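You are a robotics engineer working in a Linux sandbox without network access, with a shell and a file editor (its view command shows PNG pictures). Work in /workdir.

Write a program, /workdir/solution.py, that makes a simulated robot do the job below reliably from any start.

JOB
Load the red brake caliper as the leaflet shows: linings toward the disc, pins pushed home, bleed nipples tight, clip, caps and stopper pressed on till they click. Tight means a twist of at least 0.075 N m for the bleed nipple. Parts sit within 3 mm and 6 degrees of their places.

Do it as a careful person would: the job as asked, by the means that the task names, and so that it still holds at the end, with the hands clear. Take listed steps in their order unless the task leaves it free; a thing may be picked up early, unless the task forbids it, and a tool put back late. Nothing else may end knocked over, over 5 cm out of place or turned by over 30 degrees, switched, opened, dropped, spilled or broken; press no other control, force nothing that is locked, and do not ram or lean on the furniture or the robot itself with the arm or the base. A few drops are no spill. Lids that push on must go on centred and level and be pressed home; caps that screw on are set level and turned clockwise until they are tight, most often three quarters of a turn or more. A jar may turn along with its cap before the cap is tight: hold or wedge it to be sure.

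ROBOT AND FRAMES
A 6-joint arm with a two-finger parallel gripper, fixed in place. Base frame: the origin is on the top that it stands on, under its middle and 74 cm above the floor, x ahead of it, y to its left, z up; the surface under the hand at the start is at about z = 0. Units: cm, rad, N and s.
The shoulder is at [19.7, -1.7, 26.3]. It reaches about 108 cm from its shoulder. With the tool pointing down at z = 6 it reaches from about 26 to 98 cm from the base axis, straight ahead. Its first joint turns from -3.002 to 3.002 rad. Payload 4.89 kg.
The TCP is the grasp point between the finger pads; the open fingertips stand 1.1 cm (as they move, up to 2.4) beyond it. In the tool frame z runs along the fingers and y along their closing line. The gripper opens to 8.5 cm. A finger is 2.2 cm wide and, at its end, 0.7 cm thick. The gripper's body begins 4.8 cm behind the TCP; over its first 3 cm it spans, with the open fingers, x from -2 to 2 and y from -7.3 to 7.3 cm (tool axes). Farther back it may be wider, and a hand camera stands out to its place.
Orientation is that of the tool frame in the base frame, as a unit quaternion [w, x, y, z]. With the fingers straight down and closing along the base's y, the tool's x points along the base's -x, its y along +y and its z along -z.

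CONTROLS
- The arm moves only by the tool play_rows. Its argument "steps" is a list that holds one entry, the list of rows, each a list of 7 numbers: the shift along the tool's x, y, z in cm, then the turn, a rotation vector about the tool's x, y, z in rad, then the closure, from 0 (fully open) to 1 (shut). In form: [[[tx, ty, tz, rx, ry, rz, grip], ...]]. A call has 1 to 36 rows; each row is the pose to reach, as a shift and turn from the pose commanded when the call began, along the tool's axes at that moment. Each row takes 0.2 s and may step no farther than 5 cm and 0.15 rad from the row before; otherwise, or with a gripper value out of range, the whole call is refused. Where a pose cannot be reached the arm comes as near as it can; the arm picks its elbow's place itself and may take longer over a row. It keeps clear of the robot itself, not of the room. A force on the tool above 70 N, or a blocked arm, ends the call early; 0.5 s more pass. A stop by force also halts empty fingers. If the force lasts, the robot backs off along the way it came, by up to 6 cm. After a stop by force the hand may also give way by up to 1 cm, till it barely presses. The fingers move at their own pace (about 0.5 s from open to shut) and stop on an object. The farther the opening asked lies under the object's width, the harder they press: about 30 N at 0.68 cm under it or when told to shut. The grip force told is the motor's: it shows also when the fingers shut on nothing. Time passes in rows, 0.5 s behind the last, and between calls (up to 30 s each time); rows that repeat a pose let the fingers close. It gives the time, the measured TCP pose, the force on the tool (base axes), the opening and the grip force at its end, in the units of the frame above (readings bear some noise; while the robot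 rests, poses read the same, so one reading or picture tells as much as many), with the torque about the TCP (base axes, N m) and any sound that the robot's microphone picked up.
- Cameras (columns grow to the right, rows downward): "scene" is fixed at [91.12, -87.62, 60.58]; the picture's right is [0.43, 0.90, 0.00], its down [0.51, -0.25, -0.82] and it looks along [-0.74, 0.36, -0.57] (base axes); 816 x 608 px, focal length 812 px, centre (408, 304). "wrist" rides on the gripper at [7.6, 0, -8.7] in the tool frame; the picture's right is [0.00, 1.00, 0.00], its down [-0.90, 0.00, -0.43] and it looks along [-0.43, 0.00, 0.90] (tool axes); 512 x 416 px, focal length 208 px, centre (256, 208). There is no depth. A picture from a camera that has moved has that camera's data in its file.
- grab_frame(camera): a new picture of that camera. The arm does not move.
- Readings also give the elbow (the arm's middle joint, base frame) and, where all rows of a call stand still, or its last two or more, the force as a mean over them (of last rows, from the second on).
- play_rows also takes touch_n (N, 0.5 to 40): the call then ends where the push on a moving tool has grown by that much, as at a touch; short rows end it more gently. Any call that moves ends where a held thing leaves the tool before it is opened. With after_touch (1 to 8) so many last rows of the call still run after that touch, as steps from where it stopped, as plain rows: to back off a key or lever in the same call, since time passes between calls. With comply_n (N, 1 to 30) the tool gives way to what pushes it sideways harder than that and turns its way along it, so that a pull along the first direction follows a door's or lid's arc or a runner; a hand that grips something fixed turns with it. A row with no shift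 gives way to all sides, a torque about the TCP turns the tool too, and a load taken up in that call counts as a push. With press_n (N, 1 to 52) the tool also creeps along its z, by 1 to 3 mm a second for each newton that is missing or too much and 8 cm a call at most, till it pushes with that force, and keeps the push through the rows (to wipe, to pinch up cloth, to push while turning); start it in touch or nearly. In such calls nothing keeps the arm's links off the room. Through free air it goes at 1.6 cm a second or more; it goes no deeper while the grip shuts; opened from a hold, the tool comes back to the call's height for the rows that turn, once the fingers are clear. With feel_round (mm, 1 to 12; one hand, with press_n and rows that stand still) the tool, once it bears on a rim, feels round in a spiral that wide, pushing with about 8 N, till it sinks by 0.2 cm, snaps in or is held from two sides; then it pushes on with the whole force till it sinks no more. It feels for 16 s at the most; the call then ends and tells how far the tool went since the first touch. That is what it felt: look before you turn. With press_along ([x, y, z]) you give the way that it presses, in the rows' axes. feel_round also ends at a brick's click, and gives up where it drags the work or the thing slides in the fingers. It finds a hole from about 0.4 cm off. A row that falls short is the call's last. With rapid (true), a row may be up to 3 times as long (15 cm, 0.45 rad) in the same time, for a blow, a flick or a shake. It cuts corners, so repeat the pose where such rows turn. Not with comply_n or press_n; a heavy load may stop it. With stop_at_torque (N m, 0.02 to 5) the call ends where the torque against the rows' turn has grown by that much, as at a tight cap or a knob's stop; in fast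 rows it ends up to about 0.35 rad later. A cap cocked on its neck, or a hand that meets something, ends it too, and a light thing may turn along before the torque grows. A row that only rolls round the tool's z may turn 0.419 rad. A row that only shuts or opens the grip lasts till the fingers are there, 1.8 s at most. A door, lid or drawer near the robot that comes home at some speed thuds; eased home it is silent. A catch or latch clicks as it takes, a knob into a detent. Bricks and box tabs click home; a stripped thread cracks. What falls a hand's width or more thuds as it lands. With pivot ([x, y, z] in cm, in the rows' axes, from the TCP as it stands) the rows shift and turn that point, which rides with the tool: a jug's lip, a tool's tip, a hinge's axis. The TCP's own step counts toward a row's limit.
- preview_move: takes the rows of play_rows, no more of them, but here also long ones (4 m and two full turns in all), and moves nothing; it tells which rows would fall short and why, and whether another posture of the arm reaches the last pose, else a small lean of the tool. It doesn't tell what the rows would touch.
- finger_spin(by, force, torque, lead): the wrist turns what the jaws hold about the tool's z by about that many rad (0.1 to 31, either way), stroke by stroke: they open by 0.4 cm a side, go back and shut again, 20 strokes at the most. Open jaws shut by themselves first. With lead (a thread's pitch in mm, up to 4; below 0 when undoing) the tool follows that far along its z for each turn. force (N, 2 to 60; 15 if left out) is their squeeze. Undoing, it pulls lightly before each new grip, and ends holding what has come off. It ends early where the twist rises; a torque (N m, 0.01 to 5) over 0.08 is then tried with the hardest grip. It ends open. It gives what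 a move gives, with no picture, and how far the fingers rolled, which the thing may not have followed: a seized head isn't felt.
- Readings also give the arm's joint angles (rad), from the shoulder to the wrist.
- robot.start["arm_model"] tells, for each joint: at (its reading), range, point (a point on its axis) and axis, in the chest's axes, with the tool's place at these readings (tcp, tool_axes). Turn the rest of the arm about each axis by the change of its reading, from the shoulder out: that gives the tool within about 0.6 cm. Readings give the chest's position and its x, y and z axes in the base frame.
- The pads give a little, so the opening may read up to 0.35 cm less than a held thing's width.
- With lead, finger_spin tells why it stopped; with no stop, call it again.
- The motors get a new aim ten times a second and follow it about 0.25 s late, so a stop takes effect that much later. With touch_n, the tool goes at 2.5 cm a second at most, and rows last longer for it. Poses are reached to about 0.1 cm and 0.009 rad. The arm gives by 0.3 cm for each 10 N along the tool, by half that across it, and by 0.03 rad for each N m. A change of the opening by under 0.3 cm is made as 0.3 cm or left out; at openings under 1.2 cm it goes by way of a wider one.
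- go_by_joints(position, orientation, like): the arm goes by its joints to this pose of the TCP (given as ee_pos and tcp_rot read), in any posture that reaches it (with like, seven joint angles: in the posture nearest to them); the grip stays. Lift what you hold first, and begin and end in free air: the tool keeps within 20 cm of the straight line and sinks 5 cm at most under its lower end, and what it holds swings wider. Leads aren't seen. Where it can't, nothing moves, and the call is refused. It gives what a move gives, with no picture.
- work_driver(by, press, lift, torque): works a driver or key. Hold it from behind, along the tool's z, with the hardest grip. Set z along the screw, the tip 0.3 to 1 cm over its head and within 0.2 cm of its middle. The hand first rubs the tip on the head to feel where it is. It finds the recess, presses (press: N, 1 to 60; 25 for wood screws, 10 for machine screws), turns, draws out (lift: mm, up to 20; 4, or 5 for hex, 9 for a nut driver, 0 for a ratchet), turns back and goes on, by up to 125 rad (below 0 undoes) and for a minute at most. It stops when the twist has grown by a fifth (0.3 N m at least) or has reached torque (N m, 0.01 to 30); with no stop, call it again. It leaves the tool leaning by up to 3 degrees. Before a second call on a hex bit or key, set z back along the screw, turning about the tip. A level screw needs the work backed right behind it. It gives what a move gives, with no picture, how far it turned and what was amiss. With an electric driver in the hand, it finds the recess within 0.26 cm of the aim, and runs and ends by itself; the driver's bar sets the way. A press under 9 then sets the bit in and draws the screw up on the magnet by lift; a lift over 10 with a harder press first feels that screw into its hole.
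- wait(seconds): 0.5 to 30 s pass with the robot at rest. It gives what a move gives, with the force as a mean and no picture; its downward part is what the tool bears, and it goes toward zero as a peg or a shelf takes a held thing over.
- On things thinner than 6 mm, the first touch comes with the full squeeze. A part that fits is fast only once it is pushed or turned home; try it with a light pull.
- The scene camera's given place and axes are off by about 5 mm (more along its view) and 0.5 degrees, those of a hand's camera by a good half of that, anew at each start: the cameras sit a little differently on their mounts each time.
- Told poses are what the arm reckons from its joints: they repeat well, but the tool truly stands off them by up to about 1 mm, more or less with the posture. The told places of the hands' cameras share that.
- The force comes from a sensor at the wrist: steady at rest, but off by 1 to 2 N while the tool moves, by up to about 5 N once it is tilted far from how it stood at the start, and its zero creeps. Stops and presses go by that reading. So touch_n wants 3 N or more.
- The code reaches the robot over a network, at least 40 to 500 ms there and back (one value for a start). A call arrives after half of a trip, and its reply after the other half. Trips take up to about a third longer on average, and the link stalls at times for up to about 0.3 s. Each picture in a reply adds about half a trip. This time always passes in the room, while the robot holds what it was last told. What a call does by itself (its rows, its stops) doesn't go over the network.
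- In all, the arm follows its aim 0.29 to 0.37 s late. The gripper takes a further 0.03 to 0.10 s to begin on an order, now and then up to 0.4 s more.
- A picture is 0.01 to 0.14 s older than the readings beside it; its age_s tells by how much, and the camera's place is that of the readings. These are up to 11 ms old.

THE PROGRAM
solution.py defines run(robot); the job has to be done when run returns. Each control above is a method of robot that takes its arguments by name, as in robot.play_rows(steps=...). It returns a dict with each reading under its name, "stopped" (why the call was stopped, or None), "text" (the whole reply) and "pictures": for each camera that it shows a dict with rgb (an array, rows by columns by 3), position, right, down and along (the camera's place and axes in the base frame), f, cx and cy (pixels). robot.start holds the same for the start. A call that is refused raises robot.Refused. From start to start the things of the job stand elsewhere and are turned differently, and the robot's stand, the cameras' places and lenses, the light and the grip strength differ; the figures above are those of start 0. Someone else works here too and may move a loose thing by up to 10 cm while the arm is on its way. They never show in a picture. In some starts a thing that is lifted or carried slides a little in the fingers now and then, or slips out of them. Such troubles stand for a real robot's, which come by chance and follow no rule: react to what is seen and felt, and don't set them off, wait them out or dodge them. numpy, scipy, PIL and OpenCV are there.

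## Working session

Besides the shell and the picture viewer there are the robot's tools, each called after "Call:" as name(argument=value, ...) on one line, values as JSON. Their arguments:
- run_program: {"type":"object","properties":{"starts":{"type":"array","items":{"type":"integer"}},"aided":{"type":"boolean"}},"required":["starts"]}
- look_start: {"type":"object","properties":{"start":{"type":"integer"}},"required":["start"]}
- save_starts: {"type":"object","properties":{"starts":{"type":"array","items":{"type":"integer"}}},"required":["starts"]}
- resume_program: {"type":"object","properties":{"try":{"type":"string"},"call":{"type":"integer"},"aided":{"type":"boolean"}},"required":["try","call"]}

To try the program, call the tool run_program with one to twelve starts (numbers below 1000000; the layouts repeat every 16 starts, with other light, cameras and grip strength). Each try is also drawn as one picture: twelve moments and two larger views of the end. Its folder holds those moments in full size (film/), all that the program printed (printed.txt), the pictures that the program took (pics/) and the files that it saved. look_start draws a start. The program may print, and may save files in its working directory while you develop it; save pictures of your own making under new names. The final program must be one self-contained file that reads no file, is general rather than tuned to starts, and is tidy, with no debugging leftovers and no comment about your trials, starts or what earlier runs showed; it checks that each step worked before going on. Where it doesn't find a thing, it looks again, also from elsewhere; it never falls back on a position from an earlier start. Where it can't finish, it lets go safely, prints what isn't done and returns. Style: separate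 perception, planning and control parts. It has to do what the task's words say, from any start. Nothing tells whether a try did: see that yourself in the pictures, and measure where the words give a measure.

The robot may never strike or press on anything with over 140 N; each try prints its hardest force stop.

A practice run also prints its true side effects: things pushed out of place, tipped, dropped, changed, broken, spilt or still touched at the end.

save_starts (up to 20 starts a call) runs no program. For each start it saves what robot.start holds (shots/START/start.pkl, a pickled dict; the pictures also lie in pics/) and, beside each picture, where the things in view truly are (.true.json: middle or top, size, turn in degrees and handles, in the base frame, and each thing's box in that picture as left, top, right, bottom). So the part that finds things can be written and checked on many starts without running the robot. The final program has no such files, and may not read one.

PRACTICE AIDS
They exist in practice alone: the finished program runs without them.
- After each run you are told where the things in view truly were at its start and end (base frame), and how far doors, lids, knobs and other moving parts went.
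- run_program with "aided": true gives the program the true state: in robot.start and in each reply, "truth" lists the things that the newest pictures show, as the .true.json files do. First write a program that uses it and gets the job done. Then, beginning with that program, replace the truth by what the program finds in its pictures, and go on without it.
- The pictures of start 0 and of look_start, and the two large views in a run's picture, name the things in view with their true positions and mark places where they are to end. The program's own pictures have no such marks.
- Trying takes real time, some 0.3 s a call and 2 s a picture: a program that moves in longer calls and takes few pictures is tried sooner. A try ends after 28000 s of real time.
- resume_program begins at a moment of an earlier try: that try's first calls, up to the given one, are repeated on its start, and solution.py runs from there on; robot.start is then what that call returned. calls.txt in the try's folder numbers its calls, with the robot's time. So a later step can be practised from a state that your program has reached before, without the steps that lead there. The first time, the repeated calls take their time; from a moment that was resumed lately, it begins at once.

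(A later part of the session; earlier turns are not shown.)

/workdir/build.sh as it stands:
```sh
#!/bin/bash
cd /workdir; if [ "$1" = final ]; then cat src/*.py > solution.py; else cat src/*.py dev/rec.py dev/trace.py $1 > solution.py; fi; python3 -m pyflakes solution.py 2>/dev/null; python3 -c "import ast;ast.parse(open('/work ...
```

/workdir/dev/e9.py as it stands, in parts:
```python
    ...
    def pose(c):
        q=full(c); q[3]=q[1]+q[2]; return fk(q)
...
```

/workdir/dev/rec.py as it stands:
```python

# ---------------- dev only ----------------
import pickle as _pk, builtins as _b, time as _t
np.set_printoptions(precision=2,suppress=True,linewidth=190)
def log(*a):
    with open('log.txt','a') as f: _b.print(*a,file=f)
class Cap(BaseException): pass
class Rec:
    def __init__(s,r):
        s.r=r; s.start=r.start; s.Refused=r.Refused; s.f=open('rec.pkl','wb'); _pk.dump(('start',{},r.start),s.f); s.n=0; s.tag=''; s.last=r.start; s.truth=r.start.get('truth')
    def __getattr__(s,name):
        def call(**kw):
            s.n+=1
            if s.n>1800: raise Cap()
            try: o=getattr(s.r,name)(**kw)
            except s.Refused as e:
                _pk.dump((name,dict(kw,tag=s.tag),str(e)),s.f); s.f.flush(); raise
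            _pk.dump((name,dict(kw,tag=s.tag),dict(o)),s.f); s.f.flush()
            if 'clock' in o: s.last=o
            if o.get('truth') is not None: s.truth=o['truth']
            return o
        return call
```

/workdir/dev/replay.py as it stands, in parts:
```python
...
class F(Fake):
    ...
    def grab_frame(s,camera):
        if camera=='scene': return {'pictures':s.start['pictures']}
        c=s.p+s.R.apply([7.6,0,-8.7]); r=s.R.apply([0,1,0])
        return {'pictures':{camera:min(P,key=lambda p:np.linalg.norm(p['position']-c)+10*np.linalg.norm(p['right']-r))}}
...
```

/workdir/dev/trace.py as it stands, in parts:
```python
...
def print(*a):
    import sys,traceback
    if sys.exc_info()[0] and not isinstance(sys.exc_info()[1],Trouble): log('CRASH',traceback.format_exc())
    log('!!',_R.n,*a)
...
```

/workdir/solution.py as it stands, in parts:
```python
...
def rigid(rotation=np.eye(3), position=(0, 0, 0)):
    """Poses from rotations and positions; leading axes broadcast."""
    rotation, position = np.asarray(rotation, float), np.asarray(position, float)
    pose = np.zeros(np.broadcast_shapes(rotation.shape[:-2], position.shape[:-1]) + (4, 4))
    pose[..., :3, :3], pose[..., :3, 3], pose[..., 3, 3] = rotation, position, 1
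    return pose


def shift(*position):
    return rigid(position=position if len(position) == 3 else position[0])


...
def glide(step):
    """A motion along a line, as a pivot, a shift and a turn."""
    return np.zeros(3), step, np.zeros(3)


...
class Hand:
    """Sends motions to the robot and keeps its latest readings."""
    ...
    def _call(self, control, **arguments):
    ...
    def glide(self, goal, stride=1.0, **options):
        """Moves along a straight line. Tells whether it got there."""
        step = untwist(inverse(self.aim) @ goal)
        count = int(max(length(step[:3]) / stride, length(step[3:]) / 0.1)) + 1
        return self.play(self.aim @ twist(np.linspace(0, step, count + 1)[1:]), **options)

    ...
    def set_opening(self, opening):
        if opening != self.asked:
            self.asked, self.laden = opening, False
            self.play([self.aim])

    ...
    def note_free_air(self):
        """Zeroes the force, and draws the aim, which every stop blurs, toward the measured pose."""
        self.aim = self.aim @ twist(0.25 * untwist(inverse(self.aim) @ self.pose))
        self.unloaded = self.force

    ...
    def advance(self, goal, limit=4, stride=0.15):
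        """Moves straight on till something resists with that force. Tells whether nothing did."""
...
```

Call:
resume_program(try="041_start142", call=596, aided=true)

```text
start 142: the program ran to its end; ended at 1374 s after 28 calls; force stops 0; side effects: none; picture: runs/043_start142/film.png
truly, at the start (base frame, cm): caliper pad middle [41.6, -65.1, 4.0], turned 135.0 degrees; pad shim middle [34.7, -72.1, 4.6], turned 135.0 degrees; pad pin middle [8.0, -46.4, 2.3], turned 135.0 degrees; caliper pad middle [38.2, -68.5, 4.0], turned 135.0 degrees; pad shim middle [31.7, -75.1, 4.6], turned 135.0 degrees; pad pin middle [10.5, -48.9, 2.3], turned 135.0 degrees; spring clip middle [23.8, -37.8, 0.9], turned -87.0 degrees; bleed nipple middle [18.6, -49.4, 1.3], turned 173.0 degrees; bleed nipple middle [-3.0, -39.4, 0.7], turned 45.0 degrees; dust cap middle [16.8, -32.0, 0.8], turned 125.0 degrees; dust cap middle [4.8, -53.9, 0.8], turned -145.0 degrees; port stopper middle [36.3, -47.4, 0.9], turned -78.0 degrees
truly, at the end (base frame, cm): caliper pad middle [26.6, -54.1, 5.2], turned -45.0 degrees; pad shim middle [27.2, -53.4, 5.8], turned 135.0 degrees; pad pin middle [24.2, -53.0, 7.6], turned 135.0 degrees; caliper pad middle [24.7, -56.0, 5.2], turned 135.0 degrees; pad shim middle [24.0, -56.7, 5.8], turned 135.0 degrees; pad pin middle [27.6, -56.4, 7.6], turned 135.0 degrees; spring clip middle [25.6, -55.0, 8.3], turned 135.0 degrees; bleed nipple middle [24.3, -48.5, 7.8], turned -45.0 degrees; bleed nipple middle [19.1, -53.7, 7.8], turned -74.0 degrees; dust cap middle [19.1, -53.7, 9.1], turned 1.0 degrees; dust cap middle [24.3, -48.5, 9.1], turned 14.0 degrees; port stopper middle [32.1, -56.3, 7.5], turned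 -100.0 degrees; caliper leaflet middle [13.4, -79.4, 13.3], turned 141.0 degrees; thick washer middle [-4.0, -27.9, 2.0], turned 135.0 degrees; base gasket middle [-10.2, -32.7, 1.9], turned 135.0 degrees
tilts [('caliper pad', 1), ('pad shim', 0), ('pad pin', 90), ('caliper pad', 2), ('pad shim', 0), ('pad pin', 90), ('spring clip', 0), ('bleed nipple', 0), ('dust cap', 0), ('dust cap', 0), ('port stopper', 0)]
[19.1, -53.7, 9.1] down True
opening 1.41 grip 33.6 F [0.6 2.8 0.8]
 z 11.27 w 1.41 Fz -3.5 None
[24.3, -48.5, 9.1] down True
opening 1.37 grip 33.8 F [0.3 2.8 1.3]
 z 11.28 w 1.37 Fz -0.5 None
 z 11.28 w 1.37 Fz -3.4 None
[[19.1, -53.7, 9.1], [24.3, -48.5, 9.1]]
```

Call:
resume_program(try="041_start143", call=553, aided=true)

```text
start 143: the program ran to its end; ended at 1168 s after 34 calls; force stops 0; side effects: none; picture: runs/044_start143/film.png
truly, at the start (base frame, cm): caliper pad middle [21.7, 85.5, 4.0], turned -90.0 degrees; pad shim middle [31.5, 85.5, 4.6], turned -90.0 degrees; pad pin middle [32.2, 48.4, 2.3], turned -90.0 degrees; caliper pad middle [26.5, 85.5, 4.0], turned -90.0 degrees; pad shim middle [35.7, 85.5, 4.6], turned -90.0 degrees; pad pin middle [32.2, 52.0, 2.3], turned -90.0 degrees; spring clip middle [32.3, 37.9, 0.9], turned 64.0 degrees; bleed nipple middle [40.8, 53.5, 0.7], turned -62.0 degrees; bleed nipple middle [38.3, 62.4, 0.7], turned 23.0 degrees; dust cap middle [38.4, 73.6, 0.8], turned -56.0 degrees; dust cap middle [26.4, 40.1, 0.8], turned 68.0 degrees; port stopper middle [15.7, 62.0, 0.9], turned -4.0 degrees; base gasket middle [35.4, 25.9, 1.9], turned -90.0 degrees; thick washer middle [27.6, 26.9, 2.0], turned -90.0 degrees; thick washer middle [27.6, 23.3, 2.0], turned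 -90.0 degrees; head gasket middle [35.4, 17.1, 1.9], turned -90.0 degrees
truly, at the end (base frame, cm): caliper pad middle [24.4, 67.1, 5.2], turned 90.0 degrees; pad shim middle [23.5, 66.9, 5.8], turned -90.0 degrees; pad pin middle [25.4, 64.6, 7.6], turned -90.0 degrees; caliper pad middle [27.2, 67.0, 5.2], turned -90.0 degrees; pad shim middle [28.2, 67.0, 5.8], turned -90.0 degrees; pad pin middle [25.4, 69.4, 7.6], turned -90.0 degrees; spring clip middle [25.8, 67.0, 8.3], turned 90.0 degrees; bleed nipple middle [29.5, 61.5, 7.8], turned 172.0 degrees; bleed nipple middle [22.1, 61.5, 7.8], turned -165.0 degrees; dust cap middle [29.5, 61.5, 9.3], turned -141.0 degrees; dust cap middle [22.1, 61.5, 9.1], turned 57.0 degrees; port stopper middle [22.1, 72.5, 7.5], turned 146.0 degrees; caliper leaflet middle [55.0, 66.6, 13.3], turned -93.0 degrees
tilts [('caliper pad', 2), ('pad shim', 0), ('pad pin', 90), ('caliper pad', 1), ('pad shim', 0), ('pad pin', 90), ('spring clip', 0), ('bleed nipple', 0), ('bleed nipple', 0), ('dust cap', 0), ('dust cap', 0), ('port stopper', 0)]
[29.5, 61.5, 9.1] down True
opening 1.4 grip 32.8 F [-0.3  0.3 -0.1]
 z 11.36 w 1.40 Fz -0.4 None
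 z 11.48 w 1.40 Fz -0.9 None
 z 11.57 w 1.40 Fz -0.9 None
 z 11.66 w 1.40 Fz -1.3 None
 z 11.76 w 1.40 Fz -0.9 None
[22.1, 61.5, 9.1] down True
opening 1.4 grip 33.0 F [-0.3  0.4  0. ]
 z 11.29 w 1.40 Fz -3.8 None
[[29.5, 61.5, 9.3], [22.1, 61.5, 9.1]]
```

Call:
resume_program(try="041_start144", call=560, aided=true)

```text
start 144: the program ran to its end; ended at 1363 s after 26 calls; force stops 0; side effects: none; picture: runs/045_start144/film.png
truly, at the start (base frame, cm): caliper pad middle [45.2, -75.8, 4.0], turned 135.0 degrees; pad shim middle [38.2, -82.7, 4.6], turned 135.0 degrees; pad pin middle [11.5, -57.0, 2.3], turned 135.0 degrees; caliper pad middle [41.8, -79.1, 4.0], turned 135.0 degrees; pad shim middle [35.3, -85.7, 4.6], turned 135.0 degrees; pad pin middle [14.0, -59.5, 2.3], turned 135.0 degrees; spring clip middle [10.3, -40.4, 0.9], turned -180.0 degrees; bleed nipple middle [14.5, -43.9, 0.7], turned -171.0 degrees; bleed nipple middle [4.9, -47.2, 0.7], turned 9.0 degrees; dust cap middle [28.8, -55.9, 1.4], turned 43.0 degrees; dust cap middle [17.0, -73.7, 0.8], turned -71.0 degrees; port stopper middle [13.6, -69.9, 0.9], turned -40.0 degrees
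truly, at the end (base frame, cm): caliper pad middle [30.1, -64.6, 5.2], turned -45.0 degrees; pad shim middle [30.8, -63.9, 5.8], turned 135.0 degrees; pad pin middle [27.8, -63.6, 7.6], turned 135.0 degrees; caliper pad middle [28.1, -66.5, 5.2], turned 135.0 degrees; pad shim middle [27.5, -67.3, 5.8], turned 135.0 degrees; pad pin middle [31.2, -67.0, 7.6], turned 135.0 degrees; spring clip middle [29.2, -65.6, 8.3], turned 135.0 degrees; bleed nipple middle [22.7, -64.3, 7.8], turned 49.0 degrees; bleed nipple middle [27.9, -59.1, 7.8], turned 107.0 degrees; dust cap middle [27.9, -59.1, 9.1], turned 114.0 degrees; dust cap middle [22.7, -64.3, 9.1], turned -99.0 degrees; port stopper middle [35.7, -66.9, 7.5], turned -5.0 degrees; caliper leaflet middle [0.3, -79.7, 13.3], turned 133.0 degrees; thick washer middle [-0.5, -38.5, 2.0], turned 135.0 degrees; base gasket middle [-6.7, -43.3, 1.9], turned 135.0 degrees
tilts [('caliper pad', 2), ('pad shim', 0), ('pad pin', 90), ('caliper pad', 2), ('pad shim', 0), ('pad pin', 90), ('spring clip', 0), ('bleed nipple', 0), ('dust cap', 0), ('dust cap', 0), ('port stopper', 0)]
[27.9, -59.1, 9.1] down True
opening 1.41 grip 37.1 F [-0.7  1.9  2.1]
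 z 11.31 w 1.41 Fz -3.7 None
[22.7, -64.3, 9.1] down True
opening 1.36 grip 36.4 F [-0.9 -0.7  1.4]
 z 11.32 w 1.36 Fz -4.1 None
[[27.9, -59.1, 9.1], [22.7, -64.3, 9.1]]
```

```bash
cd /workdir; cat > dev/check_end.py <<'EOF'

_read=Hand._read
def _loud(self,reply):
    if reply.get('heard'): print('  HEARD',reply['heard'])
    _read(self,reply)
Hand._read=_loud
def run(robot):
    hand=Hand(robot)
    def truth():
        return [t for c in ('wrist',) for t in robot.grab_frame(camera=c)['truth']]
    def caps(): return [t['centre'] for t in truth() if t['name']=='dust cap']
    seen=robot.grab_frame(camera='scene')['truth']+truth()
    centre=np.array([t['centre'] for t in seen if t['name']=='spring clip'][0])
    R=hand.pose[:3,:3]
    over=rigid(R,centre-26*R@[-0.43,0,0.9]-R@[7.6,0,-8.7])
    hand.glide(over,2)
    for cap in sorted(caps(),key=lambda c:-c[2]):
        hand.set_opening(2.8)
        at=rigid(R,[cap[0],cap[1],11.3])
        hand.glide(shift(0,0,8)@at,2); hand.note_free_air()
        print(cap,'down',hand.advance(at,4,0.3),caps())
        hand.set_opening(0); print('shut'); r=hand._call('wait',seconds=1); f0=np.array(r['ft_force']); start=hand.aim
        print('opening',r['opening'],'grip',r['gripper_force'],'F',f0,caps())
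        for i in range(5):
            hand.glide(shift(0,0,0.1)@hand.aim); r=hand._call('wait',seconds=1); f=np.array(r['ft_force'])-f0
            print(' z %.2f Fz %.1f'%(r['ee_pos'][2],f[2]),caps())
            if abs(f[2])>3: break
        hand.glide(start); print('back',caps()); hand.set_opening(2.8); print('open',caps()); hand.glide(shift(0,0,8)@at,1)
    hand.glide(over,2); print(caps())
EOF
cat src/*.py dev/check_end.py > solution.py; grep -h -i "heard" runs/033_start*/log.txt runs/034_start*/log.txt | awk '{$1="";print}' | sort | uniq -c
```

```text
      1  heard pop
     73  heard snap
     25  heard thud
      1  heard thud, thud
```

Call:
resume_program(try="041_start143", call=553, aided=true)

```text
start 143: the program ran to its end; ended at 1162 s after 38 calls; force stops 0; side effects: none; picture: runs/046_start143/film.png
truly, at the start (base frame, cm): caliper pad middle [21.7, 85.5, 4.0], turned -90.0 degrees; pad shim middle [31.5, 85.5, 4.6], turned -90.0 degrees; pad pin middle [32.2, 48.4, 2.3], turned -90.0 degrees; caliper pad middle [26.5, 85.5, 4.0], turned -90.0 degrees; pad shim middle [35.7, 85.5, 4.6], turned -90.0 degrees; pad pin middle [32.2, 52.0, 2.3], turned -90.0 degrees; spring clip middle [32.3, 37.9, 0.9], turned 64.0 degrees; bleed nipple middle [40.8, 53.5, 0.7], turned -62.0 degrees; bleed nipple middle [38.3, 62.4, 0.7], turned 23.0 degrees; dust cap middle [38.4, 73.6, 0.8], turned -56.0 degrees; dust cap middle [26.4, 40.1, 0.8], turned 68.0 degrees; port stopper middle [15.7, 62.0, 0.9], turned -4.0 degrees; base gasket middle [35.4, 25.9, 1.9], turned -90.0 degrees; thick washer middle [27.6, 26.9, 2.0], turned -90.0 degrees; thick washer middle [27.6, 23.3, 2.0], turned -90.0 degrees; head gasket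 middle [35.4, 17.1, 1.9], turned -90.0 degrees
truly, at the end (base frame, cm): caliper pad middle [24.4, 67.1, 5.2], turned 90.0 degrees; pad shim middle [23.5, 66.9, 5.8], turned -90.0 degrees; pad pin middle [25.4, 64.6, 7.6], turned -90.0 degrees; caliper pad middle [27.2, 67.0, 5.2], turned -90.0 degrees; pad shim middle [28.2, 67.0, 5.8], turned -90.0 degrees; pad pin middle [25.4, 69.4, 7.6], turned -90.0 degrees; spring clip middle [25.8, 67.0, 8.3], turned 90.0 degrees; bleed nipple middle [29.5, 61.5, 7.8], turned 172.0 degrees; bleed nipple middle [22.1, 61.5, 7.8], turned -165.0 degrees; dust cap middle [29.5, 61.5, 9.1], turned -141.0 degrees; dust cap middle [22.1, 61.5, 9.1], turned 57.0 degrees; port stopper middle [22.1, 72.5, 7.5], turned 146.0 degrees; caliper leaflet middle [55.0, 66.6, 13.3], turned -93.0 degrees
[29.5, 61.5, 9.1] down True [[29.5, 61.5, 9.1]]
  HEARD pop
shut
opening 1.4 grip 32.9 F [ 0.3  1.  -0.2] [[29.5, 61.5, 9.1]]
  HEARD snap
 z 11.29 Fz -0.5 [[29.5, 61.5, 9.1]]
 z 11.29 Fz -4.2 [[29.5, 61.5, 9.1]]
back [[29.5, 61.5, 9.1]]
open [[29.5, 61.5, 9.1]]
[22.1, 61.5, 9.1] down True [[29.5, 61.5, 9.1], [22.1, 61.5, 9.1]]
shut
opening 1.4 grip 33.5 F [0.3 0.8 0.1] [[29.5, 61.5, 9.1], [22.1, 61.5, 9.1]]
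 z 11.30 Fz -4.1 [[29.5, 61.5, 9.1], [22.1, 61.5, 9.1]]
back [[29.5, 61.5, 9.1], [22.1, 61.5, 9.1]]
open [[29.5, 61.5, 9.1], [22.1, 61.5, 9.1]]
[[29.5, 61.5, 9.1], [22.1, 61.5, 9.1]]
```

Call:
resume_program(try="041_start141", call=649, aided=true)

```text
start 141: the program ran to its end; ended at 1315 s after 38 calls; force stops 0; side effects: none; picture: runs/047_start141/film.png
truly, at the start (base frame, cm): caliper pad middle [21.7, 80.5, 4.0], turned -90.0 degrees; pad shim middle [31.5, 80.5, 4.6], turned -90.0 degrees; pad pin middle [32.2, 43.4, 2.3], turned -90.0 degrees; caliper pad middle [26.5, 80.5, 4.0], turned -90.0 degrees; pad shim middle [35.7, 80.5, 4.6], turned -90.0 degrees; pad pin middle [32.2, 47.0, 2.3], turned -90.0 degrees; spring clip middle [33.8, 34.1, 0.9], turned -22.0 degrees; bleed nipple middle [37.5, 65.6, 0.7], turned -122.0 degrees; bleed nipple middle [17.0, 59.3, 0.7], turned -157.0 degrees; dust cap middle [37.6, 58.0, 0.8], turned -129.0 degrees; dust cap middle [33.4, 55.8, 1.4], turned -14.0 degrees; port stopper middle [24.7, 31.4, 0.9], turned 46.0 degrees; base gasket middle [35.4, 20.9, 1.9], turned -90.0 degrees; thick washer middle [27.6, 21.9, 2.0], turned -90.0 degrees; thick washer middle [27.6, 18.3, 2.0], turned -90.0 degrees; head gasket middle [35.4, 12.1, 1.9], turned -90.0 degrees
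truly, at the end (base frame, cm): caliper pad middle [24.4, 62.0, 5.3], turned 90.0 degrees; pad shim middle [23.4, 62.1, 5.8], turned -90.0 degrees; pad pin middle [25.4, 59.6, 7.6], turned -90.0 degrees; caliper pad middle [27.2, 62.0, 5.2], turned -90.0 degrees; pad shim middle [28.2, 62.0, 5.8], turned -90.0 degrees; pad pin middle [25.4, 64.4, 7.6], turned -90.0 degrees; spring clip middle [25.8, 62.0, 8.3], turned -90.0 degrees; bleed nipple middle [29.5, 56.5, 7.8], turned 95.0 degrees; bleed nipple middle [22.1, 56.5, 7.8], turned 30.0 degrees; dust cap middle [29.5, 56.5, 9.1], turned 133.0 degrees; dust cap middle [22.1, 56.5, 9.1], turned -54.0 degrees; port stopper middle [22.1, 67.5, 7.5], turned 132.0 degrees; caliper leaflet middle [53.1, 72.0, 13.3], turned -96.0 degrees; thick washer middle [27.6, 21.9, 2.0], turned -90.0 degrees
[29.5, 56.5, 9.1] down True [[29.5, 56.5, 9.1], [22.1, 56.5, 9.1]]
shut
opening 1.36 grip 37.1 F [-0.1 -0.8  0.4] [[29.5, 56.5, 9.1], [22.1, 56.5, 9.1]]
 z 11.34 Fz -4.0 [[29.5, 56.5, 9.1], [22.1, 56.5, 9.1]]
back [[29.5, 56.5, 9.1], [22.1, 56.5, 9.1]]
open [[29.5, 56.5, 9.1], [22.1, 56.5, 9.1]]
[22.1, 56.5, 9.1] down True [[29.5, 56.5, 9.1], [22.1, 56.5, 9.1]]
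shut
opening 1.4 grip 37.4 F [ 0.6 -0.4  0.4] [[29.5, 56.5, 9.1], [22.1, 56.5, 9.1]]
 z 11.35 Fz 0.0 [[29.5, 56.5, 9.1], [22.1, 56.5, 9.1]]
 z 11.36 Fz -3.8 [[29.5, 56.5, 9.1], [22.1, 56.5, 9.1]]
back [[29.5, 56.5, 9.1], [22.1, 56.5, 9.1]]
open [[29.5, 56.5, 9.1], [22.1, 56.5, 9.1]]
[[29.5, 56.5, 9.1], [22.1, 56.5, 9.1]]
```

```bash
cd /workdir; ./build.sh final; md5sum solution.py; echo logs: $(ls runs/*/log.txt | wc -l) snaps: $(cat runs/*/log.txt | grep -c "heard.*snap"); grep -B4 -A3 "heard.*pop" runs/*/log.txt | sed -E 's/ +/ /g' | cut -c1-150 | head -60
```

```text
b3285b97614f6129d0a9328ee0e6b087  solution.py
logs: 137 snaps: 224
runs/034_start97/log.txt- 1390 press [ 5.48 -3.68 12.41] clicks 3
runs/034_start97/log.txt- 1391 poke [ 5.5 -3.7 12.24] False gap 0.17
runs/034_start97/log.txt- 1399 fit_lying cap [ 5.51 -3.71 9.19] z [0.01 0. 1. ] r=0.84 moved 0.08 0deg truth-est [0. 0.01 0.11] t0
runs/034_start97/log.txt- 1399 grasp [ 5.53 -3.71 11.05] tilt 0 w1.4 o2.8 
runs/034_start97/log.txt: 1406 heard pop
runs/034_start97/log.txt- 1409 place [ 5. -15. 0.8] gap None tilt 0 w1.36
runs/034_start97/log.txt- 1423 fit_lying cap [ 5.03 -15.03 0.8 ] z [ 0. -0. 1.] r=0.85 moved 0.08 0deg truth-est [0.08 0.03 0. ] t0
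runs/034_start97/log.txt- 1423 grasp [ 5.03 -15.03 2.67] tilt 0 w1.4 o2.8 
```

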